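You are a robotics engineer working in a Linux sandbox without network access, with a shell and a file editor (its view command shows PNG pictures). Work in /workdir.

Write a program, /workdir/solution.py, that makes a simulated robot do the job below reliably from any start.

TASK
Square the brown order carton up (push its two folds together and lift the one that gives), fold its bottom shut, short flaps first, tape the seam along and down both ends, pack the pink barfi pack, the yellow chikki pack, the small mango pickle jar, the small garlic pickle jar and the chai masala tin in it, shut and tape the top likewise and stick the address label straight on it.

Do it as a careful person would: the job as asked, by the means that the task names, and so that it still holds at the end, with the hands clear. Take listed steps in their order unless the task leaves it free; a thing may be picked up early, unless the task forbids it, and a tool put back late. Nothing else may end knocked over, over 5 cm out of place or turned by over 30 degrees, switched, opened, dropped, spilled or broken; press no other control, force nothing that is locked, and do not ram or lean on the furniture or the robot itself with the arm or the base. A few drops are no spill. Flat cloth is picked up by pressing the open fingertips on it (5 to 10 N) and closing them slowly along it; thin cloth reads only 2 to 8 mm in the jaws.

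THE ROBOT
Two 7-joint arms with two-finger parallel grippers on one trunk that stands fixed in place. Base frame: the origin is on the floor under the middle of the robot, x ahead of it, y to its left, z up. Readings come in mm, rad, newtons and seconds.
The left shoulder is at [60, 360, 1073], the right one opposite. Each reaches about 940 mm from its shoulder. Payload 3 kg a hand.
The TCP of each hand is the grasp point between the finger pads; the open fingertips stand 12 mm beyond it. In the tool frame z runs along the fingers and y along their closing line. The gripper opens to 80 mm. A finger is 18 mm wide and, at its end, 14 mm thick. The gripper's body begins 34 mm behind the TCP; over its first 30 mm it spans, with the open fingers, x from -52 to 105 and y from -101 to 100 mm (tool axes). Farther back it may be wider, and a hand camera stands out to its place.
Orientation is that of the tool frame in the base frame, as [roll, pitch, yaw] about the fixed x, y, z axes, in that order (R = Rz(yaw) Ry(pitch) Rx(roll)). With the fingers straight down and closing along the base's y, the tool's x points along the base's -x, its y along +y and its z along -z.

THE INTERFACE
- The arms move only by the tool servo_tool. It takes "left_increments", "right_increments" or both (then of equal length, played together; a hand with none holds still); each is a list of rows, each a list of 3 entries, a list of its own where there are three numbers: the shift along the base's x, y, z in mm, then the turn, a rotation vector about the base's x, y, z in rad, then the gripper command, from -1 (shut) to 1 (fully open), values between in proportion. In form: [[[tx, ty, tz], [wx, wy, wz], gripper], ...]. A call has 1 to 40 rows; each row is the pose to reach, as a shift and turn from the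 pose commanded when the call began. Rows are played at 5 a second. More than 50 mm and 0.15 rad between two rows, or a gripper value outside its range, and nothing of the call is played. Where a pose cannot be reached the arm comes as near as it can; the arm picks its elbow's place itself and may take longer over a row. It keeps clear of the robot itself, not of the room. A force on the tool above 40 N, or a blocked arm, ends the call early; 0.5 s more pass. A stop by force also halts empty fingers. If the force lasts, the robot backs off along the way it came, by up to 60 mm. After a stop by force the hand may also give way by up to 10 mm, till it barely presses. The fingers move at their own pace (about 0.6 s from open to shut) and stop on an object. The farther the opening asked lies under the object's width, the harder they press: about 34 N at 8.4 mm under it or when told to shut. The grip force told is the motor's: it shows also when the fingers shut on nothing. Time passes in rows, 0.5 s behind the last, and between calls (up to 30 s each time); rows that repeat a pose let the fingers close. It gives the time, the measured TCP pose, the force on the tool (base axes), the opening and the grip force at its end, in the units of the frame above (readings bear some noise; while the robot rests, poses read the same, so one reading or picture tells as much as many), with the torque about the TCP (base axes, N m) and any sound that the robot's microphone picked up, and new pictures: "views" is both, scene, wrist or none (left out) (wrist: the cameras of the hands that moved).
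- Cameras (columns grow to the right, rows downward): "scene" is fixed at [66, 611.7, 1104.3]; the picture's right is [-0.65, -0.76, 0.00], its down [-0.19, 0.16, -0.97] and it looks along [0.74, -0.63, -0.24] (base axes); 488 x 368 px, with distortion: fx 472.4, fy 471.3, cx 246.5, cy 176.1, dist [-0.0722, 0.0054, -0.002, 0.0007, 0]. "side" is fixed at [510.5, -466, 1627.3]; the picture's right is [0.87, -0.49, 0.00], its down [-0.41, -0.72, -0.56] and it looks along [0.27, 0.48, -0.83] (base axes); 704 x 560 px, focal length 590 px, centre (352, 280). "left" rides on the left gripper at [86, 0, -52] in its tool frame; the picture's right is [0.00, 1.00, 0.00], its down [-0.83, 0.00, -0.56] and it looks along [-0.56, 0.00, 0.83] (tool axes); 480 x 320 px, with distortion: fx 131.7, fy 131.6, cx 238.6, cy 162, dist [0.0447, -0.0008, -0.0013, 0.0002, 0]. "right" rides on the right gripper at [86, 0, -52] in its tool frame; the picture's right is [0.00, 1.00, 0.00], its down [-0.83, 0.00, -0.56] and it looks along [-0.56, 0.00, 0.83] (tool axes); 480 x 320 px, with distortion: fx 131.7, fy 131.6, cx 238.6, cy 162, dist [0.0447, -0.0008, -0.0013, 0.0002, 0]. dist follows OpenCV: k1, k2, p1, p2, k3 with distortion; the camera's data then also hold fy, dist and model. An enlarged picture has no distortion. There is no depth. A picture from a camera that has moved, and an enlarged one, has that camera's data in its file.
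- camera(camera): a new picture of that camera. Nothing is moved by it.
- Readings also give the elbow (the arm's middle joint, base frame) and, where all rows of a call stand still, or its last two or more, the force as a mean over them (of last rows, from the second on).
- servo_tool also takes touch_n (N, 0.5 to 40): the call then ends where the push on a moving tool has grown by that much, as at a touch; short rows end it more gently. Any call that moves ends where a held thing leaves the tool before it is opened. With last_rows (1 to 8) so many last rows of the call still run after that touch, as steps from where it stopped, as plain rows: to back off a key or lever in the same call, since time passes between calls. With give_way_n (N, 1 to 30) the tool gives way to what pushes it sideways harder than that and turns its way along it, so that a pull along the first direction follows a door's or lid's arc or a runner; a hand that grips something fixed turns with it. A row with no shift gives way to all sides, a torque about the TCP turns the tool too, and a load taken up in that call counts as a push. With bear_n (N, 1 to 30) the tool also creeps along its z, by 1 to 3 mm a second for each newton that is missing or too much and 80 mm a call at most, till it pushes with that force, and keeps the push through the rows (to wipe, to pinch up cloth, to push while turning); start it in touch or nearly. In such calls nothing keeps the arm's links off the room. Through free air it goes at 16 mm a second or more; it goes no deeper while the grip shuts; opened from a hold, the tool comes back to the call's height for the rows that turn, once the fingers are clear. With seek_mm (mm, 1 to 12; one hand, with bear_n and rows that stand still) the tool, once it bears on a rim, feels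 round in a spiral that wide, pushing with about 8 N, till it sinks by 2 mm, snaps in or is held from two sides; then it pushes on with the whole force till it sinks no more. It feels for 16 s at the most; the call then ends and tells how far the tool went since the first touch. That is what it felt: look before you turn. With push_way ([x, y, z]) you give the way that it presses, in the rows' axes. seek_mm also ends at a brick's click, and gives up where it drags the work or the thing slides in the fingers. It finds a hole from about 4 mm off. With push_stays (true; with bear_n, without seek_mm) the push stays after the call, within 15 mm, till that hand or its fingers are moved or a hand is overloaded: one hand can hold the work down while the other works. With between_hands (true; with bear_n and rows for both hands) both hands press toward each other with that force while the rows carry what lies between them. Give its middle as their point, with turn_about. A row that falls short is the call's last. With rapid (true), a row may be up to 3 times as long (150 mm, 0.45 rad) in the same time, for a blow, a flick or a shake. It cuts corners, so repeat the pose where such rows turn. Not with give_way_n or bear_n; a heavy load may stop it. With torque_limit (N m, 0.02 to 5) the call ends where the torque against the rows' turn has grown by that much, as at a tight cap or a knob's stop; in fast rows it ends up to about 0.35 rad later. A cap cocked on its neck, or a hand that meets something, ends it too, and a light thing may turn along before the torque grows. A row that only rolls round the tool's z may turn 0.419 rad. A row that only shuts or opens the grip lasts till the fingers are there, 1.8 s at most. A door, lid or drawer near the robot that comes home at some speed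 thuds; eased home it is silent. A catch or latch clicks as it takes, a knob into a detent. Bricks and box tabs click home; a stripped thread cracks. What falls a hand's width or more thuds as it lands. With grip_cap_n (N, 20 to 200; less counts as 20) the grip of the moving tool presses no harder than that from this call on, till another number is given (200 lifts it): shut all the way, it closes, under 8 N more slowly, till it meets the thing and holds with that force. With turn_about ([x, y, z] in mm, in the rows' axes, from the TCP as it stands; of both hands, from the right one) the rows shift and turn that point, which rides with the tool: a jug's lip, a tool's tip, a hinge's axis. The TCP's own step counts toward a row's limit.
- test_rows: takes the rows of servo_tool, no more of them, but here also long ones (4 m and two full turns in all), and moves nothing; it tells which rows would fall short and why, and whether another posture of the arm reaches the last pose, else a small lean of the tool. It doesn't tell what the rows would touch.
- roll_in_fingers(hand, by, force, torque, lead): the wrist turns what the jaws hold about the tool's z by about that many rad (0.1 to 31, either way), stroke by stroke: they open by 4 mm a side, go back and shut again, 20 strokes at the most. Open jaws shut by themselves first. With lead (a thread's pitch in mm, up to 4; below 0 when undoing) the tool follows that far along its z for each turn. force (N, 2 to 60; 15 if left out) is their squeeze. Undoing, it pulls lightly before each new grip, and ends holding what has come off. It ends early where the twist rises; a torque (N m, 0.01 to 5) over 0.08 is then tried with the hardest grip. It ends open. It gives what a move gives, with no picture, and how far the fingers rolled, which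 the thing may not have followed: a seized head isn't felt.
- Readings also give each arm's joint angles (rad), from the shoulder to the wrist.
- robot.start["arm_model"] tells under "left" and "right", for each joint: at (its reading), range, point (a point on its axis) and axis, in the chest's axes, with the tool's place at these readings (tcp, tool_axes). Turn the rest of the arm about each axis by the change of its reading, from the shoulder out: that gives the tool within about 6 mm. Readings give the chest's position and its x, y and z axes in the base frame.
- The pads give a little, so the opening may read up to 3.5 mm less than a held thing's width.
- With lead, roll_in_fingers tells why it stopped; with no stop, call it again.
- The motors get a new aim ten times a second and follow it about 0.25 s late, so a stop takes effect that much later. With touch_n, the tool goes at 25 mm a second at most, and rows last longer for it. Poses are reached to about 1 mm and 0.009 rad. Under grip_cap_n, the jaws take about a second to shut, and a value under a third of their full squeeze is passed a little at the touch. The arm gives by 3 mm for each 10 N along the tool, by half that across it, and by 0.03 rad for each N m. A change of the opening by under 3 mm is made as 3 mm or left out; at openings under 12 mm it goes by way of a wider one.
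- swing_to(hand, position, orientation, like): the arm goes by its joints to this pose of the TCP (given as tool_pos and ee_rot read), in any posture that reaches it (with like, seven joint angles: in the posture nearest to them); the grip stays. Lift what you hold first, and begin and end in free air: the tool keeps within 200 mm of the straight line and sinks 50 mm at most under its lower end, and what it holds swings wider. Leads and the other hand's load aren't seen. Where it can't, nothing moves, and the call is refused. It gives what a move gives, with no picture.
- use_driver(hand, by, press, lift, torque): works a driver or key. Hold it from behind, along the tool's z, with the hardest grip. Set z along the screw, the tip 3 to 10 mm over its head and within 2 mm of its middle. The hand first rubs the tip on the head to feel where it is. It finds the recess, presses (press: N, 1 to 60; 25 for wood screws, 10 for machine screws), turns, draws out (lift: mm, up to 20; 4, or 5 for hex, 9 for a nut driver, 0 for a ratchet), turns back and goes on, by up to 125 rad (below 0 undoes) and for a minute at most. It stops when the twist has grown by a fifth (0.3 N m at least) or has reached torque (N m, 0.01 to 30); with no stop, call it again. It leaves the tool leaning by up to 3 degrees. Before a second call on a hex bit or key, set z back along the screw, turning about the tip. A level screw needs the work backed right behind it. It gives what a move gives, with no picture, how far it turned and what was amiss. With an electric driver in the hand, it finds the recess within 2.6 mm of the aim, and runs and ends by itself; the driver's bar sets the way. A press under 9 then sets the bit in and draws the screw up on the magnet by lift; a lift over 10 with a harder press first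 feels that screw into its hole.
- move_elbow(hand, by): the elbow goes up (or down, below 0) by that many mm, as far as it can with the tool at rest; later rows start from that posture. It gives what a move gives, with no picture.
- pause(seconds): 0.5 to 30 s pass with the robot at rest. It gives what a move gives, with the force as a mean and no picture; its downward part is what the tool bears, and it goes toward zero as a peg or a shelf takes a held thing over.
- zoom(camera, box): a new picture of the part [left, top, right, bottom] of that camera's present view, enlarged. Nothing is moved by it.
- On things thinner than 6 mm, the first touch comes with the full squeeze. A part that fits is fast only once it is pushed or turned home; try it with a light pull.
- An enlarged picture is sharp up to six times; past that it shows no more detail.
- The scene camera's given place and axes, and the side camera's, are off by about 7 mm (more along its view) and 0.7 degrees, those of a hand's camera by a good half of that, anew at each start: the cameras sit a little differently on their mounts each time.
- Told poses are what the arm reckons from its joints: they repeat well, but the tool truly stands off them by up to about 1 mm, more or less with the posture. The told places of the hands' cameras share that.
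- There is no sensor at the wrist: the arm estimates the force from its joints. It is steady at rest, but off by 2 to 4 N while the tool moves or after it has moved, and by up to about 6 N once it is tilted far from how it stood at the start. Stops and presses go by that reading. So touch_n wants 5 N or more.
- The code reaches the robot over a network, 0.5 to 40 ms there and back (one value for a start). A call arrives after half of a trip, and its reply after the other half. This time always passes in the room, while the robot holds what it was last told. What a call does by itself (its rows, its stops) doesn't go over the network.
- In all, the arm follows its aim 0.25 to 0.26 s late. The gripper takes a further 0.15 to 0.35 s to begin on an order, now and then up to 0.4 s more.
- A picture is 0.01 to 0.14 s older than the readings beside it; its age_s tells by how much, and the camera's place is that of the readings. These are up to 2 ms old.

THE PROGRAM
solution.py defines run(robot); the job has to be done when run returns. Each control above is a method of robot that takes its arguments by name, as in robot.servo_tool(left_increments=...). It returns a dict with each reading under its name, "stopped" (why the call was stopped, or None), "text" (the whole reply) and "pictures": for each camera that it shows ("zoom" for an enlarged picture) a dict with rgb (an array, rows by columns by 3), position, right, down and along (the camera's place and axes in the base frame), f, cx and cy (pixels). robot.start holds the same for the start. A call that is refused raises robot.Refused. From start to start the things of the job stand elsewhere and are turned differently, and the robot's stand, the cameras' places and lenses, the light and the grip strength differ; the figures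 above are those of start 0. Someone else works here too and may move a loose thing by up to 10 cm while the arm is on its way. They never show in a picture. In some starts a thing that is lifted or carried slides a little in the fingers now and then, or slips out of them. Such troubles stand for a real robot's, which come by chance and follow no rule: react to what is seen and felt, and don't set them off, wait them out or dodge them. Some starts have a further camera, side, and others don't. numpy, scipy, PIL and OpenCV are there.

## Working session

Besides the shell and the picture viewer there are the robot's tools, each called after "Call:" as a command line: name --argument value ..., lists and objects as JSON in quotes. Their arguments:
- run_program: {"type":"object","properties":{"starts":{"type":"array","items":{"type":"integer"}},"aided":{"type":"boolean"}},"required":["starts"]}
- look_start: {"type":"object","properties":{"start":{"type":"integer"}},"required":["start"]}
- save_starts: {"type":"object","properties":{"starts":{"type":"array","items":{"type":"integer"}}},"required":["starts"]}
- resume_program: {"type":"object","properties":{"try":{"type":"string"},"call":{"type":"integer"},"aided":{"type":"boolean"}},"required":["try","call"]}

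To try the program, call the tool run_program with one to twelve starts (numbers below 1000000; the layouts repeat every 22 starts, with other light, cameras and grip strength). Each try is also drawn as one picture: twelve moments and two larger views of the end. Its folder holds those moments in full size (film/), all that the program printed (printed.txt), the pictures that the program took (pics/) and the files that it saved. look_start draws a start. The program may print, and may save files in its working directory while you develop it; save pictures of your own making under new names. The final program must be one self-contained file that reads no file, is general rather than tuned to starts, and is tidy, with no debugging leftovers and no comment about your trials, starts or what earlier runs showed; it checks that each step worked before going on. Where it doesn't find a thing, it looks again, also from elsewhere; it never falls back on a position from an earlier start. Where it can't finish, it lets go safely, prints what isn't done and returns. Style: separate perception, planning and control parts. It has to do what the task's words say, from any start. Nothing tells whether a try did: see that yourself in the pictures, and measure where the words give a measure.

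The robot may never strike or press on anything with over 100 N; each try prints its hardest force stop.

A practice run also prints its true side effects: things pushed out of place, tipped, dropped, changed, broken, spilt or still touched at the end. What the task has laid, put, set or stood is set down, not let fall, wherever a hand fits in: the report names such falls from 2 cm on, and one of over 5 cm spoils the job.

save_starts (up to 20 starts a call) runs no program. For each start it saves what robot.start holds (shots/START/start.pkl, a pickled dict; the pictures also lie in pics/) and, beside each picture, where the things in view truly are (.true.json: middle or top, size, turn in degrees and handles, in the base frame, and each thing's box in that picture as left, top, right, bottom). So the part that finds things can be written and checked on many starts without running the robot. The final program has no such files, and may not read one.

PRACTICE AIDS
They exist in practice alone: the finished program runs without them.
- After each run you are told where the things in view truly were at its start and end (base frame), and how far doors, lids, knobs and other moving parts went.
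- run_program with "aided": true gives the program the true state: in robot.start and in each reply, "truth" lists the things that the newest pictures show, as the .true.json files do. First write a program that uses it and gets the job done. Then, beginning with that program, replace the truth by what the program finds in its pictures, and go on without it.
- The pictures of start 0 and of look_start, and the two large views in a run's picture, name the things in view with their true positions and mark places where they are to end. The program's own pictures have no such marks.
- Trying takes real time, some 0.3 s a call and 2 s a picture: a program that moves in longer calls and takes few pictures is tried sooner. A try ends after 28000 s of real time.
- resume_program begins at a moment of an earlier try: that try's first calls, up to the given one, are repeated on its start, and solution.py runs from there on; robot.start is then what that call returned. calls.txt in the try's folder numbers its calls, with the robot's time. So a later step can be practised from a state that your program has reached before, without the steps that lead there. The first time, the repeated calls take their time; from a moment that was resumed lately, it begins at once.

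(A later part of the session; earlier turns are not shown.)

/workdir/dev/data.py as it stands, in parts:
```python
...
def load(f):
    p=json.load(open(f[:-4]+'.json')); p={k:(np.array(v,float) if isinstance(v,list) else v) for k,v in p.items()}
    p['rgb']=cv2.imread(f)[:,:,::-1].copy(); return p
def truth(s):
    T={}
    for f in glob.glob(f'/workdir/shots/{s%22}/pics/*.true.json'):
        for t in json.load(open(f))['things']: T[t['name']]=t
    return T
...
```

```bash
cd /workdir/dev; for f in e11 e12 e13 e14 e17 e19 e20; do echo "#### $f"; cat $f.py; done
```

```text
#### e11
def run(robot):
    b=Bot(robot)
    c=V(682,-60,923.5); C=rot(Z,-1); R=C@DOWN; h='left'
    b.go(right=(V(620,-350,1050),),quiet=True)
    b.go(left=[(c+C@V(27,0,150),R,1),(c+C@V(27,0,70),)],step=20,quiet=True)
    b.go(left=(c+C@V(27,0,12+3.5),),step=6,hold=2); show(b,c,400)
    b.go(left=(c+C@V(27,0,12-38),),step=6,hold=2); show(b,c,400)
    robot.pause(seconds=30); b.n+=1
    b.go(left=(c+C@V(27,0,130),),step=15,hold=2,quiet=True); show(b,c,400)
    c=V(682,-57,926.5)
    b.go(left=[(c+V(-86.7,0,130),DOWN,-1),(c+V(-86.7,0,106),)],step=20,quiet=True)
    b.go(left=(c+V(-86.7,0,90),),step=2,touch_n=6); print('L',b.pos(h)[2]-12-c[2])
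    def tip(ph):
        t=np.radians(ph); pre=np.interp(ph,[0,30,70],[2.5,2.5,0]); r=86-pre
        y=85-r*np.sin(t)+3.5*np.cos(t)-1.75+np.interp(ph,[60,90],[0,6]); z=r*np.cos(t)+3.5*np.sin(t)
        return (c+V(-y,0,z+12),DOWN,-1)
    for W in([0,5,10],[15,20],[30,40],[50,60],[70,80,90]):
        b.go(**{h:[tip(w) for w in W]},step=6,hold=2); show(b,c,400)
        if b.last['stopped']: break
    b.go(left=(b.cmd[h][0]+V(0,0,130),),step=15,hold=2,quiet=True); show(b,c,400)
#### e12
def run(robot):
    b=Bot(robot)
    c=V(682,-57,876); C=rot(Z,-1); R=C@RR; p=c+C@V(-86.75,0,136.5-16)
    b.go(left=(V(600,200,1100),RL),right=(V(620,-250,1080),RR,-.2),quiet=True)
    b.go(right=[(p+V(0,0,50),R,-.2),(p,)],step=20,hold=1); b.grip('right',-1); show(b,c)
    c1=V(690,-70,c[2]); A=71
    W=[(c+(c1-c)*k+rot(Z,A*k)@(p-c)+V(0,0,1),rot(Z,A*k)@R) for k in np.linspace(0,1,10)]
    b.go(right=W,step=10,turn=.08,hold=2); show(b,c)
    b.go(right=(W[-1][0]-V(0,0,1),),step=3,hold=2); b.grip('right',-.2,quiet=True)
    b.go(right=(W[-1][0]+V(0,0,80),),quiet=True); show(b,c)
#### e13
def run(robot):
    b=Bot(robot)
    c=V(693.5,-72,926.5); C=rot(Z,-20)
    P=lambda p,R,g=None:(c+C@V(*p),C@R,g)
    b.go(right=[P((0,-52,150),RR,1)],left=P((0,260,200),rot(X,-35)@RL,1),step=25,quiet=True)
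    b.go(right=[P((0,-52,75),RR,1)],step=20,quiet=True)
    b.go(right=[P((0,-52,12+.5),RR,1)],step=6,hold=2); show(b,c,400)
    def tip(ph,s,tl):
        t=np.radians(ph); pre=np.interp(ph,[0,30,70],[2.5,2.5,0]); r=86-pre
        y=85-r*np.sin(t)+3.5*np.cos(t)-1.75; z=r*np.cos(t)+3.5*np.sin(t)
        R=rot(X,-s*tl)@(RL if s>0 else RR)
        return P(V(0,s*y,z)-R@V(0,0,12),R,1)
    w=tip(0,1,35)
    b.go(left=[(w[0]+V(0,0,25),w[1])],step=25,quiet=True)
    b.go(left=[w],step=4,hold=2); show(b,c,400)
    for W in([5,10,15],[20,30,40],[50,60]):
        b.go(left=[tip(w,1,35) for w in W],step=6,hold=2); show(b,c,400)
        if b.last['stopped']: break
    b.go(right=[P((0,-52,130),RR,1)],step=15,hold=2); show(b,c,400)
    b.go(left=[tip(w,1,35) for w in (70,80,90)],step=6,hold=2); show(b,c,400)
#### e14
def run(robot):
    b=Bot(robot)
    c=V(682,-73,926.5); C=rot(Z,-22)
    P=lambda p,R,g=None:(c+C@V(*p),C@R,g)
    def tip(ph,s,tl):
        t=np.radians(ph); pre=np.interp(ph,[0,30,70],[2.5,2.5,0]); r=86-pre
        y=85-r*np.sin(t)+3.5*np.cos(t)-1.75+np.interp(ph,[60,90],[0,12]); z=r*np.cos(t)+3.5*np.sin(t)+9*np.sin(np.radians(tl))*np.interp(ph,[0,60],[.6,1])
        R=rot(X,-s*tl)@(RL if s>0 else RR)
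        return P(V(0,s*y,z)-R@V(0,0,12),R,1)
    b.go(left=[tip(w,1,35) for w in (70,50,40)]+[P((0,200,200),RL)],step=15,quiet=True); show(b,c,400)
    w=tip(0,-1,20)
    b.go(right=[(w[0]+V(0,0,25),w[1])],step=25,quiet=True)
    b.go(right=[w],step=4,hold=2,quiet=True)
    b.go(right=[tip(w,-1,20) for w in (5,10,15,20,30,40,50,60,70,80,90)],step=8,hold=2); show(b,c,400)
    b.go(right=[tip(w,-1,20) for w in (70,50,40)]+[P((0,-200,200),RR)],step=15,quiet=True); show(b,c,400)
    G=rot(Z,5); H=V(767,-489,769); R=G@DOWN
    p=H+G@V(45,0,0)
    b.go(right=[(V(750,-450,1050),R,.3),(p+V(0,0,80),R,.3)],quiet=True)
    b.go(right=(p+V(0,0,-2),),step=15,hold=2,quiet=True)
    b.grip('right',-1)
    b.go(right=(p+V(0,0,250),),step=20,quiet=True)
    b.go(left=[P((-70,0,130),DOWN,1),P((-70,0,80),DOWN,1)],quiet=True)
    b.go(left=P((-70,0,12+3.5-3),DOWN,1),step=6,hold=2); show(b,c,400)
#### e17
c=V(668.5,-69.5,930); C=rot(Z,-22)
P=lambda p,R,g=None:(c+C@V(*p),C@R,g)
def gun(x,z,ang):
    a=np.radians(ang); R=frame(Y,x=V(np.cos(a),0,np.sin(a))); return P(V(x,0,z)-R@V(-190,-33,-2),R)
def look(b,x,z,*cams,size=350):
    for k in cams or ('side',): b.zoom_at(k,c+C@V(x,0,z),size)
    T=truth({'truth':b.truth}); print('    ',T.get('brown order carton inside',{}).get('top'),[(n[19:22],t['now']) for n,t in T.items() if 'bottom' in n],b.last['right_wrist_torque'],b.F('left'))
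#### e19
def run(robot):
    b=Bot(robot)
    b.go(right=[gun(-150,-50,130),gun(-170,60,130)],step=8,hold=2); look(b,-120,-20,'scene',size=250)
    b.go(left=[P((55,45,80),RL),P((0,250,150),RL)],quiet=True)
    b.go(right=[gun(-100,100,130)],step=25,hold=2,quiet=True)
    R=rot(Z,5)@DOWN
    b.go(right=[(V(650,-400,1100),R)],quiet=True); look(b,0,0,'side','scene',size=400)
    b.zoom('right',[160,100,320,320])
    p=V(767,-489,769)+rot(Z,5)@V(45,0,0)
    b.go(right=[(p+V(0,0,200),R),(p+V(0,0,20),R)],quiet=True)
    b.go(right=[(p+V(0,0,-2),R)],step=5,hold=2); b.grip('right',.3); b.go(right=(p+V(0,0,200),),quiet=True)
    Rv=C@frame(V(-.35,0,-1),x=X)
    b.go(right=[(c+C@V(150,0,130),Rv)]); b.cam('right')
#### e20
def quarter(b,c0,c1,C,a0,g,half=88.5):
    """c0,c1: xy of the wall centre before/after; carton turned by a0 about its y; g: grip point in the carton frame (upright=0)"""
    K=np.array([(x,0,z) for x in(-123.5,123.5) for z in(-53.5,136.5)])
    def pose(h,k,hf,up):
        M=rot(Y,a0+90*k); c=c0+(c1-c0)*k; c=V(c[0],c[1],TZ+up-(K@M.T)[:,2].min())
        return clamp_pose(h,c+C@M@g,C@rot(Y,90*k),hf,0)+(0,)
    b.go(**both(lambda h:[pose(h,0,half+35,70)]),quiet=True)
    b.go(**both(lambda h:[pose(h,0,half+15,0)]),step=15,quiet=True)
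    b.go(**both(lambda h:[pose(h,0,half-6.5,0)]),step=3,hold=2)
    b.go(**both(lambda h:[pose(h,k,half-6.5,8) for k in np.linspace(0,1,10)]),step=12,turn=.09,hold=1); show(b,V(*c1[:2],850))
    b.go(**both(lambda h:[pose(h,1,half-6.5,0)]),step=3,hold=1)
    b.go(**both(lambda h:[pose(h,1,half+8,0),pose(h,1,half+30,10),pose(h,1,half+35,70)]),step=10,quiet=True); return show(b,V(*c1[:2],850))
def run(robot):
    b=Bot(robot); C=rot(Z,-22); c=V(669,-70.5,0)
    b.go(left=(V(680,150,1050),rot(X,-50)@C@DOWN),right=(V(640,-300,1050),rot(X,50)@C@DOWN),quiet=True)
    quarter(b,c,V(680,-70,0),C,180,V(0,0,5))
    quarter(b,V(680,-70,0),V(680,-70,0),C,270,V(0,0,38))
```

```bash
cd /workdir/dev; for f in e22 e23 e24 e25 e26 e27 e28 e29; do echo "#### $f"; cat $f.py; done; cat kin.py pv.py mont.py data.py
```

```text
#### e22
c=V(675,-50,740); C=rot(Z,-15)
P=lambda p,R,g=None:(c+C@V(*p),C@R,g)
G=lambda w:w/40-1
def things(b,cam='side'):
    b.zoom_at(cam,c+V(0,0,80),400); T=truth({'truth':b.truth})
    print('   ',[(n[:12],(C.T@(V(*t['centre'])-c)).round().tolist(),t['yaw'],t['tilt']) for n,t in T.items() if 'centre' in t and 'now' not in t and np.linalg.norm(V(*t['centre'])-c)<160])
def put(b,p,yaw,w,hgt,side,x,push):
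    """side: +1 camera to the left"""
    R=rot(Z,yaw)@DOWN; deep=min(18,hgt*.5); p=V(p[0],p[1],740+hgt-deep+12)
    b.go(left=[(V(p[0],p[1],1000),R,G(min(80,w+22))),(p+V(0,0,50),R)],quiet=True); b.go(left=(p,),step=15,quiet=True)
    b.grip('left',-1,grip_cap_n=20)
    Rc=RL if side>0 else RR; z=7+hgt-deep+12; y=-27*side
    b.go(left=[(V(p[0],p[1],990),),P((x,y,250),Rc)],quiet=True)
    b.go(left=P((x,y,z+15),Rc),step=12,hold=1)
    b.go(left=P((x,y,z),Rc),step=4,hold=2)
    b.grip('left',G(w+12),quiet=True)
    if push:
        s=np.sign(x); Rr=rot(Y,s*15)@Rc
        b.go(left=[P((x,y,z+deep+6),Rc)],step=10,quiet=True); b.grip('left',-1,quiet=True)
        b.go(left=[P((-s*29,y,z+deep+6),Rr),P((-s*29,y,z+2),Rr)],step=8,hold=1)
        b.go(left=[P((-s*5,y,z),Rc),P((x,y,z),Rc)],step=6,hold=1)
        b.go(left=[P((x,y,z),Rc,G(ww)) for ww in np.linspace(12,2*(push-31),6)],hold=2)
        b.go(left=[P((x*.5,y,z+5),Rc,G(30))],step=6,quiet=True)
    b.go(left=P((x*.5,y,230),Rc),step=20,quiet=True); b.cam('left'); things(b)
def run(robot):
    b=Bot(robot); C0=rot(Z,-22); c0=V(680,-70,0)
    off={'left':V(0,0,15),'right':V(0,0,3.5)}
    def pose(h,cc,CC,hf,up):
        p,R=clamp_pose(h,V(cc[0],cc[1],740+53.5+38+up),CC@rot(Y,90),hf,0); return (p+off[h],R,0)
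    cc=c-V(9,-5,0)
    b.go(**both(lambda h:[pose(h,c0,C0,82,12),pose(h,cc,C,82,12),pose(h,cc,C,82,0)]),step=6,hold=1)
    b.go(**both(lambda h:[pose(h,cc,C,96,0),pose(h,cc,C,120,10),pose(h,cc,C,125,90)]),step=10,quiet=True)
    b.go(left=(V(680,200,1020),DOWN),right=(V(600,-400,1050),DOWN),quiet=True); things(b); show(b,c+V(0,0,80),400)
    put(b,V(820,323,0)-rot(Z,4)@V(0,0,0),4,55,36,1,17,63)
#### e23
def run(robot):
    b=Bot(robot)
    b.go(right=(V(780,-250,970),rot(Z,170)@DOWN),quiet=True); p=b.cam('right'); b.zoom_at('right',V(783,-117,890),220,p)
#### e24
def run(robot):
    b=Bot(robot)
    def rep(tag):
        x=C.T@(b.pos('right')+b.R('right')@V(-190,-33,-2)-c); t=b.last['text']
        print(tag,x,'F',C.T@b.F('right'),'Ty %.2f'%(C.T@b.last['right_wrist_torque'])[1],'w',b.last['right_width'],t[t.find('heard'):][:30] if 'heard' in t else '')
    def mv(*W,step=5,hold=2,**kw): b.nosync=True; b.go(right=[gun(*w) for w in W],step=step,hold=hold,quiet=True,**kw); rep(W[-1]); b.nosync=False
    b.go(left=(None,None,1),hold=6,bear_n=25,push_stays=True)
    b.go(right=[gun(150,40,85),gun(144,-55,70)],quiet=True)
    for x in(140,130,124): mv((x,-55,70),step=3)
    for z in(-40,-25,-10): mv((124,z,70))
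    mv((127,-4,70),(133,4,72),(131,12,75),(123,15,80),(116,14,85))
    mv((116,9,85),step=3); mv((116,7.5,85),step=3)
    mv((35,7.5,85),step=8)
    if b.last['right_width']>23: return
    l=b.cmd['left'][0]
    b.go(left=[(l+V(0,0,20),),P((-90,60,60),DOWN),P((-70,200,100),DOWN)],step=15,quiet=True)
    mv((0,6,115),(-115,5,120),step=8)
    R=rot(Z,-20)@rot(Y,-45)@rot(Z,-180)@DOWN
    b.go(left=[(V(720,150,1050),RL),(V(870,30,980),R)],quiet=True); p=b.cam('left'); b.zoom_at('left',V(783,-117,890),200,p)
    b.go(left=[(V(720,150,1050),RL),P((60,45,50),RL),P((60,45,14),RL)],step=25,quiet=True)
    b.go(left=(None,None,1),hold=6,bear_n=25,push_stays=True)
    mv((-122,7,130),(-131,5,140),(-136,-2,155),(-134,-8,160))
    mv((-128,-10,160),step=3)
    for z in(-30,-50,-75): mv((-128,z,160))
    look(b,-120,-30,'scene',size=250)
    for a in(145,140,135,130):
        mv((-130,-75,a))
        if 'snap' in b.last['text']: break
    mv((-170,-75,150),(-190,-20,160),step=10); look(b,-120,-30,'scene',size=250)
#### e25
def run(robot):
    b=Bot(robot)
    def rep(tag):
        x=C.T@(b.pos('right')+b.R('right')@V(-190,-33,-2)-c); t=b.last['text']
        print(tag,x,'F',C.T@b.F('right'),'Ty %.2f'%(C.T@b.last['right_wrist_torque'])[1],'w',b.last['right_width'],t[t.find('heard'):][:30] if 'heard' in t else '')
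    def mv(*W,step=5,hold=2,**kw): b.nosync=True; b.go(right=[gun(*w) for w in W],step=step,hold=hold,quiet=True,**kw); rep(W[-1]); b.nosync=False
    R=rot(X,-25)@RL
    b.go(left=[P((20,200,100),R),P((30,60,50),R),P((30,60,17),R)],step=25,quiet=True)
    b.go(left=(None,None,1),hold=6,bear_n=25,push_stays=True,push_way=[0,0,-1]); print(b.last['left_joint angles'],b.last['left_elbow'])
    mv((-122,8,130),(-131,7,140),(-136,0,155),(-135,-12,160))
    for x in(-131,-128): mv((x,-12,160),step=3)
    for z in(-30,-55,-78): mv((-128,z,160))
    look(b,-120,-30,'scene',size=250)
    for a in(145,140,135,130):
        mv((-128,-78,a))
        if 'snap' in b.last['text']: break
    mv((-170,-75,150),(-190,-20,160),step=10); look(b,-120,-30,'scene',size=250)
#### e26
def run(robot):
    b=Bot(robot)
    def rep(tag):
        x=C.T@(b.pos('right')+b.R('right')@V(-190,-33,-2)-c); t=b.last['text']
        print(tag,x,'F',C.T@b.F('right'),'Ty %.2f'%(C.T@b.last['right_wrist_torque'])[1],'w',b.last['right_width'],t[t.find('heard'):][:30] if 'heard' in t else '')
    def mv(*W,step=5,hold=2,**kw): b.nosync=True; b.go(right=[gun(*w) for w in W],step=step,hold=hold,quiet=True,**kw); rep(W[-1]); b.nosync=False
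    mv((-125,-60,160)); look(b,-120,-30,'scene',size=200)
    for a in(145,135,130,125,120,115):
        e=np.radians(270-a); d=max(12,-(11*np.sin(e)+25*np.cos(e)))
        mv((-116-d,-60,a))
        if 'snap' in b.last['text']: break
    mv((-170,-70,150),(-190,-40,160),step=10); look(b,-120,-30,'scene',size=200)
#### e27
def lab(u,beta):
    t=np.radians(beta); return frame(u*np.cos(t)-Z*np.sin(t),x=np.cross(u,Z))
def run(robot):
    b=Bot(robot); L=V(885,-272,815); u=rot(Z,-30)@X; R=lab(u,38); z=R[:,2]
    tip=L-u*43+V(0,0,3); p=tip-12*z
    def look(q=tip,s=200):
        pic=b.cam('right'); b.zoom_at('right',q,s,pic); print('   ',[(t['centre'],t['yaw'],t['tilt']) for n,t in truth({'truth':b.truth}).items() if n=='address label'])
    b.go(right=[(V(720,-400,1000),RR,0),(p-z*60+V(0,-40,40),R),(p-z*50,R)],quiet=True); look()
    b.go(right=(p,),step=10,hold=2); look(s=120)
    b.grip('right',-1); look(s=120)
    b.go(right=(p-u*15+V(0,0,10),),step=5,hold=2); look()
    b.go(right=(p-u*25+V(0,0,70),),step=8,hold=2); look(b.pos('right')+u*40)
    b.go(right=(p-u*25+V(0,0,200),),step=15,hold=2); look(b.pos('right')+u*40)
    b.zoom_at('scene',b.pos('right')+u*40,300)
#### e28
c=V(677,-26,930); C=rot(Z,-15)
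P=lambda p,R,g=None:(c+C@V(*p),C@R,g)
def lab(x,z,beta,g=None,y=-43):
    t=np.radians(beta); R=frame(X*np.cos(t)-Z*np.sin(t),x=-Y); return P(V(x,y,z)-R@V(0,0,12),R,g)
def run(robot):
    b=Bot(robot)
    def look(cam='side',s=260):
        b.zoom_at(cam,c+C@V(0,-43,20),s); print('   ',[((C.T@(V(*t['centre'])-c)).round(1).tolist(),t['yaw'],t['tilt']) for n,t in truth({'truth':b.truth}).items() if n=='address label'])
    b.go(right=[(V(760,-233,1080),),lab(0,130,45)],step=20,hold=2); look('scene')
    for w in((2,86,45),(0,75,45),(-15,55,47),(-30,30,50),(-39,14,52)):
        b.go(right=[lab(*w)],step=6,hold=2); look('scene')
    R=rot(X,0)@RL
    b.go(left=[P((70,150,150),DOWN,-1),P((45,-43,60),rot(Y,-20)@DOWN,-1),P((45,-43,18),rot(Y,-20)@DOWN,-1)],step=20,hold=1); look()
#### e29
c=V(670,-23.5,930); C=rot(Z,-15)
P=lambda p,R,g=None:(c+C@V(*p),C@R,g)
def lab(x,z,beta,g=None,y=-43):
    t=np.radians(beta); R=frame(X*np.cos(t)-Z*np.sin(t),x=-Y); return P(V(x,y,z)-R@V(0,0,12),R,g)
def run(robot):
    b=Bot(robot)
    def look(cam='scene',s=260):
        b.zoom_at(cam,c+C@V(0,-43,20),s); print('   ',[((C.T@(V(*t['centre'])-c)).round(1).tolist(),t['yaw'],t['tilt']) for n,t in truth({'truth':b.truth}).items() if n=='address label'])
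    b.go(right=[lab(-27,20,60),lab(-30,12,62)],step=6,hold=2); look()
    b.go(right=[lab(-30,14,62,-.7)],hold=4); look()
    b.go(right=[lab(-45,14,62)],step=4,hold=2); look()
    b.go(right=[lab(-70,14,62)],step=5,hold=2); look()
    b.go(right=[lab(-80,100,62)],step=15,hold=2); look(); look('side')
    b.go(right=[P((20,-43,60),RR,0),P((20,-43,20),RR,0)],step=20,quiet=True)
    b.go(right=[P((20,-43,10),RR,0)],step=3,hold=2)
    b.go(right=[P((-30,-43,10),RR,0)],step=5,hold=2); look()
    b.go(right=[P((-30,-43,60),RR,0),P((-30,-250,100),RR,0)],step=20,quiet=True); look(); look('side')
RESUME=None
exec(open('/workdir/dev/base.py').read())
_S=pickle.load(open('/workdir/shots/0/start.pkl','rb'))
def _rod(a,t):
    K=np.array([[0,-a[2],a[1]],[a[2],0,-a[0]],[-a[1],a[0],0]]); return np.eye(3)+np.sin(t)*K+(1-np.cos(t))*K@K
class Arm:
    def __init__(s,h):
        m=_S['arm_model'][h]; s.h=h; c=V(0,0,1073)
        s.at=np.array(m['at']); s.lim=np.array(m['range']); s.pt=np.array(m['point'])+c; s.ax=np.array([unit(a) for a in m['axis']])
        s.tcp=np.array(m['tcp'])+c; s.R0=np.array(m['tool_axes']).T; u,_,v=np.linalg.svd(s.R0); s.R0=u@v
    def fk(s,q):
        R=np.eye(3); t=np.zeros(3); P=[];A=[]
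        for i in range(7):
            p=R@s.pt[i]+t; a=R@s.ax[i]; P.append(p); A.append(a)
            M=_rod(a,q[i]-s.at[i]); R=M@R; t=M@(t-p)+p
        return R@s.tcp+t,R@s.R0,np.array(P),np.array(A)
    def ik(s,p,R,q,n=40,pull=0.):
        q=np.array(q,float); mid=s.lim.mean(1); half=(s.lim[:,1]-s.lim[:,0])/2
        for it in range(n):
            t,M,P,A=s.fk(q); e=np.r_[(p-t)/300,rv(R@M.T)]
            if np.linalg.norm(e)<1e-4 and (it>0 or not pull): break
            J=np.vstack([np.cross(A,t-P).T/300,A.T]); x=(q-mid)/half
            w=1/(1+(np.abs(x)>.8)*30*(np.abs(x)-.8)**1*5); Jw=J*w
            G=Jw.T@np.linalg.inv(Jw@J.T+1e-4*np.eye(6)); d=G@e
            if pull and it<n-6: d+=(np.eye(7)-np.linalg.pinv(J)@J)@(-pull*x**5)
            d*=min(1,.3/np.abs(d).max()); q=np.clip(q+d,s.lim[:,0],s.lim[:,1])
        t,M,_,_=s.fk(q); return q,np.linalg.norm(np.r_[p-t,300*rv(R@M.T)])
    def margin(s,q): return np.minimum(q-s.lim[:,0],s.lim[:,1]-q)
    def sols(s,p,R,n=30,seed=0):
        rg=np.random.default_rng(seed); o=[]
        for k in range(n):
            q,e=s.ik(p,R,s.at if k==0 else rg.uniform(s.lim[:,0],s.lim[:,1])*V(.5,.7,.6,1,1,1,1),60)
            if e<1: o.append(q)
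        return o
    def spheres(s,q,w=0):
        t,M,P,A=s.fk(q); S=[]
        def seg(a,b,r,n):
            for k in np.linspace(0,1,n): S.append((*(a+(b-a)*k),r))
        sg=-1 if s.h=='left' else 1; W=P[4]; f=unit(A[4]*np.sign(A[4]@(W-P[3]))); c=sg*A[5]
        seg(P[0],P[2],65,5); seg(P[3]-A[3]*50,P[3]+A[3]*50,62,3); seg(W-f*384,W-f*240,60,3)
        seg(W-f*220+c*45,W-f*130+c*80,42,3); seg(W-f*100+c*82,W+c*78,42,4); seg(W+c*40,W-c*5,48,2)
        z=M[:,2]; seg(W,t-z*210,46,3); seg(t-z*265,t-z*150,45,4)
        return np.array(S),hand_pts(w)@M.T+t
def _box(x,y,h,d=12):
    g=[np.linspace(a,b,max(2,int(np.ceil((b-a)/d))+1)) for a,b in(x,y,h)]
    G=np.array(np.meshgrid(*g,indexing='ij')).reshape(3,-1).T
    k=np.zeros(len(G),bool)
    for i,(a,b) in enumerate((x,y,h)): k|=(G[:,i]==a)|(G[:,i]==b)
    return G[k]*V(1,1,-1)
_H=np.vstack([_box((-19,19),(-100,100),(34,108)),_box((-52,-29),(-17,17),(44,80)),[(x,y,-h) for x,h in((100,51),(113,70),(93,84),(80,64),(60,78),(40,88)) for y in(-12,12)],_box((-20,20),(-88,-40),(112,150),20),_box((-6,6),(44,103),(108,126),20),
   [(44*np.cos(a),44*np.sin(a),-h) for a in np.arange(16)*np.pi/8 for h in(110,130,150)]])
def finger_pts(w):
    return np.array([(x,s*(w/2+y),-h) for s in(-1,1) for x in(-9,9) for y,h in((0,-12),(14,-12),(0,6),(14,6),(20,15),(26,25),(26,34))],float)
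def hand_pts(w): return np.vstack([finger_pts(w),_H])
ARM={h:Arm(h) for h in('left','right')}
def boxdist(pts,c,R,half):
    d=np.abs((pts[:,:3]-c)@R)-half
    o=np.linalg.norm(np.maximum(d,0),axis=1)+np.minimum(d.max(1),0)
    return o-(pts[:,3] if pts.shape[1]>3 else 0)
TABLE=(V(950,0,690),np.eye(3),V(402,700,50))
def track(h,q,way,step=25,turn=.12,pull=.02):
    a=ARM[h]; p0,R0,_,_=a.fk(q); Q=[]; worst=0
    for p,R in way:
        d=rv(R@R0.T); m=max(1,int(np.ceil(max(np.linalg.norm(p-p0)/step,np.linalg.norm(d)/turn))))
        for k in range(1,m+1):
            q,e=a.ik(p0+(p-p0)*k/m,Rot.from_rotvec(d*k/m).as_matrix()@R0,q,15,pull); worst=max(worst,e); Q.append(q)
        p0,R0=p,R
    return np.array(Q),worst
from data import *
import time
for f in('a_head','b_perc','c_find'):
    if os.path.exists(f'/workdir/src/{f}.py'): exec(open(f'/workdir/src/{f}.py').read())
np.set_printoptions(precision=2,suppress=True,linewidth=200)
def draw(view,parts,inside='card',outside='table',k=2,reach=3,spacing=9):
    im=cv2.resize(view.rgb[:,:,::-1].astype(np.uint8),None,fx=k,fy=k,interpolation=cv2.INTER_CUBIC)
    w,px,n=outline(view,parts,spacing)
    if len(px):
        o,f=find_edges(view,px,n,inside,outside,reach)
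        for p,nn,oo,ff in zip(px,n,o,f):
            q=((p+.5)*k-.5); cv2.circle(im,tuple(int(x*16) for x in q),16,(0,255,0) if ff else (0,0,255),-1,cv2.LINE_AA,4)
            if ff: cv2.line(im,tuple(int(x*16) for x in q),tuple(int(x*16) for x in q+nn*oo*k*5),(255,255,255),1,cv2.LINE_AA,4)
    return im
def sheet(ims,cols):
    H=max(i.shape[0] for i in ims); W=max(i.shape[1] for i in ims)
    ims=[np.pad(i,((0,H-i.shape[0]),(0,W-i.shape[1]),(0,0))) for i in ims]; ims+=[np.zeros((H,W,3),np.uint8)]*(-len(ims)%cols)
    cv2.imwrite('/tmp/a.png',np.vstack([np.hstack(ims[i:i+cols]) for i in range(0,len(ims),cols)]))
def survey(s,run='062'):
    T=truth(s); t=T['brown order carton']; cams={h:Camera() for h in HANDS}
    fs=sorted(f for f in glob.glob(f'/workdir/runs/{run}_start{s}/pics/*.png') if '000' not in f)
    views=[View(load(f),cams['left' if 'left' in f else 'right']) for f in fs]
    p=Place(*t['centre'][:2],t['yaw']+90).shifted(0,-85)
    def build(v):
        cams['left'].mount=v[3:9]; cams['right'].mount=v[9:15]
        return Carton(Place(*v[:3]),LYING,2).parts()
    fit_outline(build,np.r_[p.x,p.y,p.yaw,np.zeros(12)],[50,50,10]+[3,3,3,.4,.4,.4]*2,[v for v,f in zip(views,fs) if 'zoom' not in f],'card')
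    return T,views
import sys,glob,cv2,numpy as np
# usage: mont.py run cols width pattern/indices
run=sorted(glob.glob('/workdir/runs/*'))[-1] if sys.argv[1]=='-' else glob.glob(f'/workdir/runs/{sys.argv[1]}*')[0]
cols=int(sys.argv[2]); W=int(sys.argv[3])
fs=sorted(f for f in glob.glob(run+'/pics/*.png') if not f.split('/')[-1].startswith('000'))
if len(sys.argv)>4:
    a=sys.argv[4]
    if a.startswith('film'): 
        fs=sorted(glob.glob(run+'/film/*.*g')); 
        if len(sys.argv)>5: fs=[fs[int(i)] for i in sys.argv[5].split(',')]
    elif ':' in a: fs=eval(f'fs[{a}]')
    elif a[0].isalpha(): fs=[f for f in fs if a in f.split('/')[-1]]
    else: fs=[fs[int(i)] for i in a.split(',')]
ims=[]
for f in fs:
    im=cv2.imread(f); im=cv2.resize(im,(W,int(W*im.shape[0]/im.shape[1])),interpolation=cv2.INTER_AREA if W<im.shape[1] else cv2.INTER_CUBIC)
    cv2.putText(im,f.split('/')[-1][:-4],(3,14),0,.5,(0,255,255),1); ims.append(im)
rows=[]
for i in range(0,len(ims),cols):
    r=ims[i:i+cols]; H=max(x.shape[0] for x in r)
    r=[np.pad(x,((0,H-x.shape[0]),(0,0),(0,0))) for x in r]+[np.zeros((H,W,3),np.uint8)]*(cols-len(r))
    rows.append(np.hstack(r))
cv2.imwrite('/tmp/a.png',np.vstack(rows)); print(run,len(fs))
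import json,glob,cv2,numpy as np,os,re
def load(f):
    p=json.load(open(f[:-4]+'.json')); p={k:(np.array(v,float) if isinstance(v,list) else v) for k,v in p.items()}
    p['rgb']=cv2.imread(f)[:,:,::-1].copy(); return p
def truth(s):
    T={}
    for f in glob.glob(f'/workdir/shots/{s%22}/pics/*.true.json'):
        for t in json.load(open(f))['things']: T[t['name']]=t
    return T
def proj(p,P):
    d=np.atleast_2d(P)-p['position']; z=d@p['along']; x=d@p['right']/z; y=d@p['down']/z
    k=p.get('dist',np.zeros(5)); r=x*x+y*y; s=1+k[0]*r+k[1]*r*r
    return np.c_[p['cx']+p['f']*(x*s+2*k[2]*x*y+k[3]*(r+2*x*x)),p['cy']+p.get('fy',p['f'])*(y*s+k[2]*(r+2*y*y)+2*k[3]*x*y)],z
```

View /workdir/start0/pics/000_side.png

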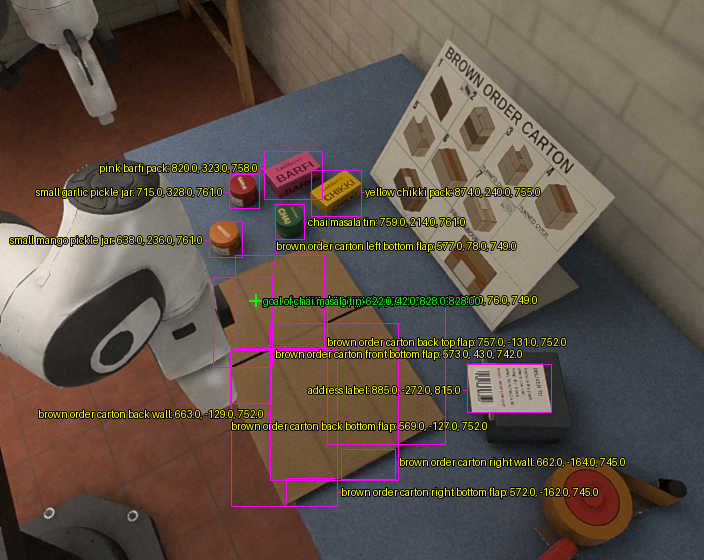

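```bash
cd /workdir/dev; python3 - <<'P'
from data import *
T=truth(0)
for n,t in T.items(): print(n,{k:v for k,v in t.items() if k not in('name','box')})
for s in range(20):
    T=truth(s); o=[]
    for n,t in T.items():
        if 'centre' in t and 'now' not in t: o.append(f"{n.split()[-2][:4]}{n.split()[-1][:1]}({t['centre'][0]:.0f},{t['centre'][1]:.0f},{t['yaw']:.0f})")
    print(s,' '.join(sorted(o)))
P
ls /workdir/runs/062_start2 /workdir/runs/062_start2/pics | head -60; head -c 1500 /workdir/runs/062_start2/calls.txt
```

```text
brown order carton {'centre': [666.0, 41.0, 742.0], 'size': [240.0, 101.0, 4.0], 'yaw': -91.0, 'tilt': 0, 'foot_top_z': [740.0, 743.0]}
pink barfi pack {'centre': [820.0, 323.0, 758.0], 'size': [100.0, 55.0, 36.0], 'yaw': 4.0, 'tilt': 0, 'foot_top_z': [740.0, 776.0]}
brown order carton inside {'top': [622.0, 42.0, 828.0], 'size': [228.0, 158.0], 'yaw': -91.0}
yellow chikki pack {'centre': [874.0, 240.0, 755.0], 'size': [90.0, 50.0, 30.0], 'yaw': 12.0, 'tilt': 0, 'foot_top_z': [740.0, 770.0]}
small mango pickle jar {'centre': [638.0, 236.0, 761.0], 'size': [54.0, 54.0, 43.0], 'yaw': -77.0, 'tilt': 0, 'foot_top_z': [740.0, 783.0]}
small garlic pickle jar {'centre': [715.0, 328.0, 761.0], 'size': [54.0, 54.0, 43.0], 'yaw': -95.0, 'tilt': 0, 'foot_top_z': [740.0, 783.0]}
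chai masala tin {'centre': [759.0, 214.0, 761.0], 'size': [54.0, 54.0, 42.0], 'yaw': -94.0, 'tilt': 0, 'foot_top_z': [740.0, 782.0]}
address label {'centre': [885.0, -272.0, 815.0], 'size': [76.0, 114.0, 0.0], 'yaw': -120.0, 'tilt': 0, 'foot_top_z': [814.0, 816.0]}
brown order carton back bottom flap {'centre': [569.0, -127.0, 752.0], 'handles': [[533.0, -165.0, 752.0]], 'moves': 'turns', 'axis': [-0.02, -1.0, 0.0], 'pivot': [612.0, -128.0, 752.0], 'now': 0.0, 'shut_open': [90.0, 0.0]}
brown order carton right bottom flap {'centre': [572.0, -162.0, 745.0], 'handles': [[538.0, -134.0, 744.0]], 'moves': 'turns', 'axis': [0.02, 1.0, -0.03], 'pivot': [615.0, -163.0, 745.0], 'now': -0.0, 'shut_open': [90.0, 0.0]}
brown order carton back wall {'centre': [663.0, -129.0, 752.0], 'moves': 'turns', 'axis': [-1.0, 0.02, 0.0], 'pivot': [660.0, -249.0, 750.0], 'now': 178.0, 'shut_open': [90.0, 0.0]}
brown order carton front bottom flap {'centre': [573.0, 43.0, 742.0], 'handles': [[539.0, 83.0, 742.0]], 'moves': 'turns', 'axis': [0.02, 1.0, 0.0], 'pivot': [616.0, 42.0, 742.0], 'now': 0.0, 'shut_open': [90.0, 0.0]}
brown order carton right wall {'centre': [662.0, -164.0, 745.0], 'moves': 'turns', 'axis': [-1.0, 0.02, 0.0], 'pivot': [664.0, -79.0, 743.0], 'now': 2.0, 'shut_open': [90.0, 0.0]}
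brown order carton left bottom flap {'centre': [577.0, 78.0, 749.0], 'handles': [[542.0, 51.0, 750.0]], 'moves': 'turns', 'axis': [-0.02, -1.0, 0.03], 'pivot': [620.0, 77.0, 749.0], 'now': 0.0, 'shut_open': [90.0, 0.0]}
brown order carton left wall {'centre': [667.0, 76.0, 749.0], 'moves': 'turns', 'axis': [-1.0, 0.02, 0.0], 'pivot': [665.0, -9.0, 750.0], 'now': 2.0, 'shut_open': [90.0, 0.0]}
brown order carton back top flap {'centre': [757.0, -131.0, 752.0], 'handles': [[791.0, -132.0, 752.0]], 'moves': 'turns', 'axis': [0.02, 1.0, 0.0], 'pivot': [713.0, -130.0, 752.0], 'now': 0.0, 'shut_open': [90.0, 0.0]}
0 addrl(885,-272,-120) barfp(820,323,4) chikp(874,240,12) masat(759,214,-94) ordec(666,41,-91) pickj(638,236,-77) pickj(715,328,-95)
1 addrl(909,-258,-91) barfp(811,332,-20) chikp(841,223,-11) masat(689,267,-102) ordec(719,32,-88) pickj(602,244,-57) pickj(678,386,-71)
2 addrl(748,-311,-86) barfp(826,364,16) chikp(858,217,-12) labef(774,-309,-86) masat(757,238,-115) ordec(708,62,-93) pickj(622,236,-106) pickj(623,368,-58)
3 addrl(888,-275,-95) barfp(796,378,12) chikp(874,189,-6) masat(745,268,-88) ordec(736,10,-104) pickj(633,222,-82) pickj(653,340,-106)
4 addrl(832,-308,-89) barfp(796,334,-4) chikp(898,168,-21) labef(858,-307,-89) masat(795,226,-106) ordec(737,11,-106) pickj(661,253,-61) pickj(689,369,-96)
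5 addrl(911,-274,-82) barfp(788,357,7) chikp(899,223,-20) masat(750,252,-93) ordec(722,62,-87) pickj(633,341,-88) pickj(659,239,-73)
6 addrl(912,-354,-88) barfp(851,333,16) chikp(905,219,-11) masat(791,222,-109) ordec(691,17,-86) pickj(677,187,-97) pickj(681,325,-88)
7 addrl(833,-321,-83) barfp(876,322,-8) chikp(859,233,0) labef(858,-317,-83) masat(713,269,-76) ordec(721,48,-97) pickj(626,244,-90) pickj(699,377,-65) tapeg(766,-480,9)
8 addrl(899,-205,-106) barfp(758,374,-16) chikp(842,267,-26) labef(924,-212,-106) masat(726,283,-97) ordec(700,55,-96) pickj(616,330,-114) pickj(642,227,-94)
9 addrl(919,-222,-85) barfp(781,338,9) chikp(899,244,8) masat(780,231,-123) ordec(729,22,-94) pickj(638,329,-87) pickj(649,222,-90)
10 addrl(772,-304,-88) barfp(801,327,-5) chikp(867,236,18) labef(798,-303,-88) masat(762,224,-88) ordec(736,47,-87) pickj(620,356,-58) pickj(629,224,-104)
11 addrl(799,-324,-89) barfp(760,356,24) chikp(857,216,0) labef(825,-323,-89) masat(763,227,-79) ordec(696,47,-92) pickj(603,350,-116) pickj(651,247,-72)
12 addrl(854,-319,-87) barfp(850,358,2) chikp(847,236,12) masat(735,271,-87) ordec(695,50,-94) pickj(649,247,-85) pickj(734,386,-63)
13 addrl(884,-297,-65) barfp(753,374,1) chikp(834,284,3) masat(681,231,-75) ordec(710,24,-96) pickj(595,234,-70) pickj(627,330,-93)
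14 addrl(884,-292,-72) barfp(765,390,9) chikp(862,247,-30) masat(747,222,-95) ordec(670,40,-95) pickj(607,332,-91) pickj(655,231,-119)
15 addrl(958,-291,-88) barfp(895,333,31) chikp(888,210,-22) masat(787,261,-90) pickj(697,245,-86) pickj(769,398,-120)
16 addrl(763,-310,-87) barfp(772,389,25) chikp(855,193,-18) labef(789,-309,-87) masat(702,258,-53) ordec(673,57,-73) pickj(607,256,-101) pickj(658,376,-59)
17 addrl(881,-273,-108) barfp(786,374,15) chikp(866,164,2) masat(766,249,-77) ordec(668,33,-89) pickj(664,232,-110) pickj(678,326,-112)
18 addrl(895,-228,-109) barfp(762,328,-18) chikp(885,264,29) masat(735,230,-99) ordec(721,49,-96) pickj(616,360,-112) pickj(636,245,-109)
19 addrl(831,-318,-76) barfp(843,391,-33) chikp(895,162,12) masat(782,261,-66) ordec(702,31,-82) pickj(686,226,-101) pickj(694,366,-64)
/workdir/runs/062_start2:
calls.txt
film
film.png
pics
printed.txt
solution.py
state.pk

/workdir/runs/062_start2/pics:
000_left.json
000_left.png
000_right.json
000_right.png
000_scene.json
000_scene.png
000_side.json
000_side.png
002_left.json
002_left.png
003_right.json
003_right.png
006_left.json
006_left.png
007_right.json
007_right.png
009_left.json
009_left.png
010_right.json
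010_right.png
013_left.json
013_left.png
014_right.json
014_right.png
015_zoom.json
015_zoom.png
017_left.json
017_left.png
018_right.json
018_right.png
1 1.2 s servo_tool
2 1.2 s camera
3 1.2 s camera
4 5.9 s servo_tool
5 6.0 s camera
6 6.0 s camera
7 8.5 s servo_tool
8 8.5 s camera
9 8.6 s camera
10 11.3 s servo_tool
11 11.3 s camera
12 11.3 s camera
13 11.3 s zoom
14 16.3 s servo_tool
15 16.3 s camera
16 16.3 s camera
```

View /workdir/start0/pics/000_scene.png

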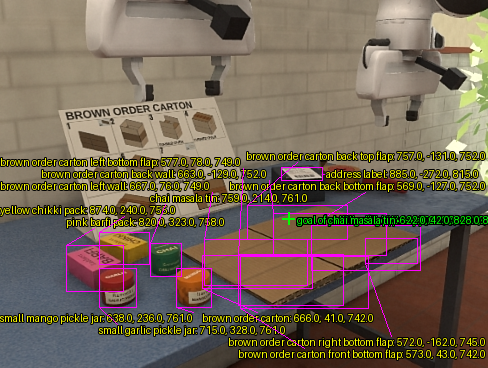

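```bash
cd /workdir; python3 - <<'P'
import pickle
s=pickle.load(open('shots/0/start.pkl','rb'))
for k,v in s.items():
    if k=='pictures': print({c:list(p) for c,p in v.items()})
    elif k=='text': print(v[:300])
    else: print(k,str(v)[:1500])
P
grep -h -o "stopped[^;]\{0,100\}\|heard.\{0,40\}\|out of reach.\{0,100\}" runs/*/printed.txt | sed 's/[0-9.]\+/N/g' | sort | uniq -c | sort -rn | head -30; cat runs/0*/printed.txt | grep '^#' | sed 's/.* w[0-9.]* //' | sed 's/[0-9.]\+/N/g' | sort | uniq -c | sort -rn | head -30; nproc; free -g
```

```text
stopped None
time_s: 0.0
left_tool_pos: [530.3, 310.7, 1080.4]
left_ee_rot: [3.141, 0.002, 3.14]
left_force: [0.0, 0.0, 0.0]
left_wrist_torque: [0.0, 0.0, 0.0]
left_width: 80.0
left_grasp_force: 0.1
left_joint angles: [0.016, -0.23, 0.086, 2.302, 0.021, 1.068, 0.086]
left_elbow: [68.0, 353.0, 1399.0]
right_tool_
time_s 0.0
left_tool_pos [530.3, 310.7, 1080.4]
left_ee_rot [3.141, 0.002, 3.14]
left_force [0.0, 0.0, 0.0]
left_wrist_torque [0.0, 0.0, 0.0]
left_width 80.0
left_grasp_force 0.1
left_joint angles [0.016, -0.23, 0.086, 2.302, 0.021, 1.068, 0.086]
left_elbow [68.0, 353.0, 1399.0]
right_tool_pos [505.8, -101.9, 1012.0]
right_ee_rot [3.142, 0.0, 3.142]
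right_force [0.0, 0.0, 0.0]
right_wrist_torque [0.0, 0.0, 0.0]
right_width 80.0
right_grasp_force 0.1
right_joint angles [0.412, -0.026, 0.112, 2.264, 0.003, 0.906, 0.522]
right_elbow [124.0, -322.0, 1390.9]
chest position [0.0, -0.1, 1073.0]
chest axes [[1.0, 0.0, 0.0], [0.0, 1.0, 0.0], [0.0, 0.0, 1.0]]
{'scene': ['position', 'right', 'down', 'along', 'f', 'cx', 'cy', 'fy', 'dist', 'model', 'age_s', 'rgb'], 'right': ['position', 'right', 'down', 'along', 'f', 'cx', 'cy', 'fy', 'dist', 'model', 'age_s', 'rgb'], 'left': ['position', 'right', 'down', 'along', 'f', 'cx', 'cy', 'fy', 'dist', 'model', 'age_s', 'rgb'], 'side': ['position', 'right', 'down', 'along', 'f', 'cx', 'cy', 'age_s', 'rgb']}
arm_model {'left': {'at': [0.01518, -0.23073, 0.085, 2.30209, 0.02147, 1.06779, 0.08622], 'range': [[-2.86234, 2.86234], [-1.72788, 1.72788], [-2.86234, 2.86234], [0.10472, 3.03687], [-2.86234, 2.86234], [-0.57596, 3.12414], [-3.64774, 2.07694]], 'point': [[60.0, 360.0, 0.0], [60.0, 360.0, 0.0], [-12.2, 361.1, 307.6], [67.7, 352.9, 326.4], [442.5, 318.2, 214.2], [442.5, 318.2, 214.2], [530.3, 310.6, 107.4]], 'axis': [[0.0, 0.0, -1.0], [0.0152, 0.9999, 0.0], [0.2286, -0.0035, -0.9735], [0.0978, 0.995, 0.0194], [-0.8736, 0.0765, 0.4805], [0.0876, 0.9962, 0.0007], [-0.0019, -0.0005, 1.0]], 'slides': [False, False, False, False, False, False, False], 'tcp': [530.5, 310.6, 7.4], 'tool_axes': [[-1.0, 0.0015, -0.0019], [0.0015, 1.0, 0.0005], [0.0019, 0.0005, -1.0]]}, 'right': {'at': [0.41277, -0.02705, 0.11135, 2.26299, 0.00401, 0.90513, 0.52116], 'range': [[-2.86234, 2.86234], [-1.72788, 1.72788], [-2.86234, 2.86234], [0.10472, 3.03687], [-2.86234, 2.86234], [-0.57596, 3.12414], [-3.64774, 2.07694]], 'point': [[60.0, -360.0, 0.0], [60.0, -360.0, 0.0], [52.2, -363.4, 315.9], [123.6, -322.2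, 318.1], [429.5, -146.0, 146.0], [429.5, -146.0, 146.0], [505.8, -102.1, 39.0]], 'axis': [[0.0, 0.0, 1.0], [-0.4011, 0.916, 0.0], [-0.0248, -0.0108, 0.9996], [-0.5004, 0.8658, -0.003], [0.6821, 0.392, -0.6173], [-0.4982, 0.8671, 0.0001], [0.0002, 0.0003, -1.0]], 'slides': [False, False, False, False, False, False, False], 'tcp': [505.8, -102.1, -61.0], 'tool_axes': [[-1.0, -0.0004, -0.0002], [-0.0004, 1.0, 
     16 heard: rip
     10 stopped in row N (right hand): the force on the tool changed by as much as was asked
      5 stopped in row N (left hand): the force on the tool passed its limit at N N (the readings stops so far: N,
      3 stopped in row N (right hand): the force on the tool passed its limit at N N (the reading stops so far: N,
      3 stopped in row N (left hand): the force on the tool changed by as much as was asked
      2 stopped in row N (right hand): the force on the tool passed its limit at N N (the readin stops so far: N,
      2 out of reach, approached as far as the arm can: row N (row N: the arm is stretched; short by N mm and N rad
      2 out of reach, approached as far as the arm can: row N (row N: joint N, N at its end (N is at the shoulder); sh
      2 out of reach, approached as far as the arm can: row N (row N: joint N at its end (N is at the shoulder); short
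      2 heard: snap
      2 heard: rip, rip, rip
      1 stopped in row N (left hand): the force on the tool passed its limit at N N (the reading stops so far: N,
      1 stopped in row N (left hand): the arm was blocked
      1 out of reach, approached as far as the arm can: row N (row N: the arm would meet the other arm; short by N mm
      1 out of reach, approached as far as the arm can: row N (row N: the arm would meet the other arm; short by N m
      1 out of reach, approached as far as the arm can: row N (row N: the arm would meet the other arm; short by N 
      1 out of reach, approached as far as the arm can: row N (row N: the arm is stretched; short by N mm and N rad)
      1 out of reach, approached as far as the arm can: row N (row N: the arm is stretched; short by N mm and N 
      1 out of reach, approached as far as the arm can: row N (row N: the arm is stretched; short by N mm and N
      1 out of reach, approached as far as the arm can: row N (row N: joint N, N at its end (N is at the shoulder); shor
      1 heard: rip, rip, rip, rip
      1 heard: rip, rip
    293  
      9  stops so far: N, the hardest at N N
      8  right joints allow a turn about the tool's z of: [N, -N]
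      7 stopped in row N (right hand): the force on the tool changed by as much as was asked; the  
      5 stopped in row N (left hand): the force on the tool passed its limit at N N (the readings stops so far: N, the hardest at N N
      5  heard: rip
      3 stopped in row N (right hand): the force on the tool passed its limit at N N (the reading stops so far: N, the hardest at N N
      3  left hand out of reach, approached as far as the arm can: row N (row N: the arm is stretched; short by N mm and N rad)
      3  left hand out of reach, approached as far as the arm can: row N (row N: joint N, N at its end (N is at the shoulder); short by N mm and N rad)
      2 stopped in row N (right hand): the force on the tool passed its limit at N N (the readin stops so far: N, the hardest at N N
      2 stopped in row N (left hand): the force on the tool changed by as much as was asked; the c 
      2  left hand out of reach, approached as far as the arm can: row N (row N: joint N at its end (N is at the shoulder); short by N mm and N rad)
      1 stopped in row N (right hand): the force on the tool changed by as much as was asked; the commanded pose now lies on the row's line, as far along as the tool got right joints allow a turn about the tool's z of: [N, -N] stopped in row N (right hand): the force on the tool changed by as much as was asked; the commanded pose now lies on the row's line, as far along as the tool got
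      1 stopped in row N (right hand): the force on the tool changed by as much as was asked; the 
      1 stopped in row N (left hand): the force on the tool passed its limit at N N (the reading stops so far: N, the hardest at N N
      1 stopped in row N (left hand): the force on the tool changed by as much as was asked; the  
      1 stopped in row N (left hand): the arm was blocked; the commanded pose is now the measured  the left forearm leant on something, up to N N hardest press of base, trunk or arm so far: N N stops so far: N
      1  the left forearm leant on something, up to N N
      1  right hand out of reach, approached as far as the arm can: row N (row N: the arm would meet the other arm; short by N mm and N rad) heard: rip, rip, rip
      1  right hand out of reach, approached as far as the arm can: row N (row N: the arm would meet the other arm; short by N mm and N rad)
      1  right hand out of reach, approached as far as the arm can: row N (row N: the arm is stretched; short by N mm and N rad) right joints allow a turn about the tool's z of: [N, -N]
      1  right hand out of reach, approached as far as the arm can: row N (row N: the arm is stretched; short by N mm and N rad)
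      1  left joints allow a turn about the tool's z of: [N, -N] right joints allow a turn about the tool's z of: [N, -N]
      1  left joints allow a turn about the tool's z of: [N, -N]
      1  left hand out of reach, approached as far as the arm can: row N (row N: the arm would meet the other arm; short by N mm and N rad)
      1  heard: snap
      1  heard: rip, rip, rip
2
               total        used        free      shared  buff/cache   available
Mem:               3           0           3           0           0           3
Swap:              0           0           0
```

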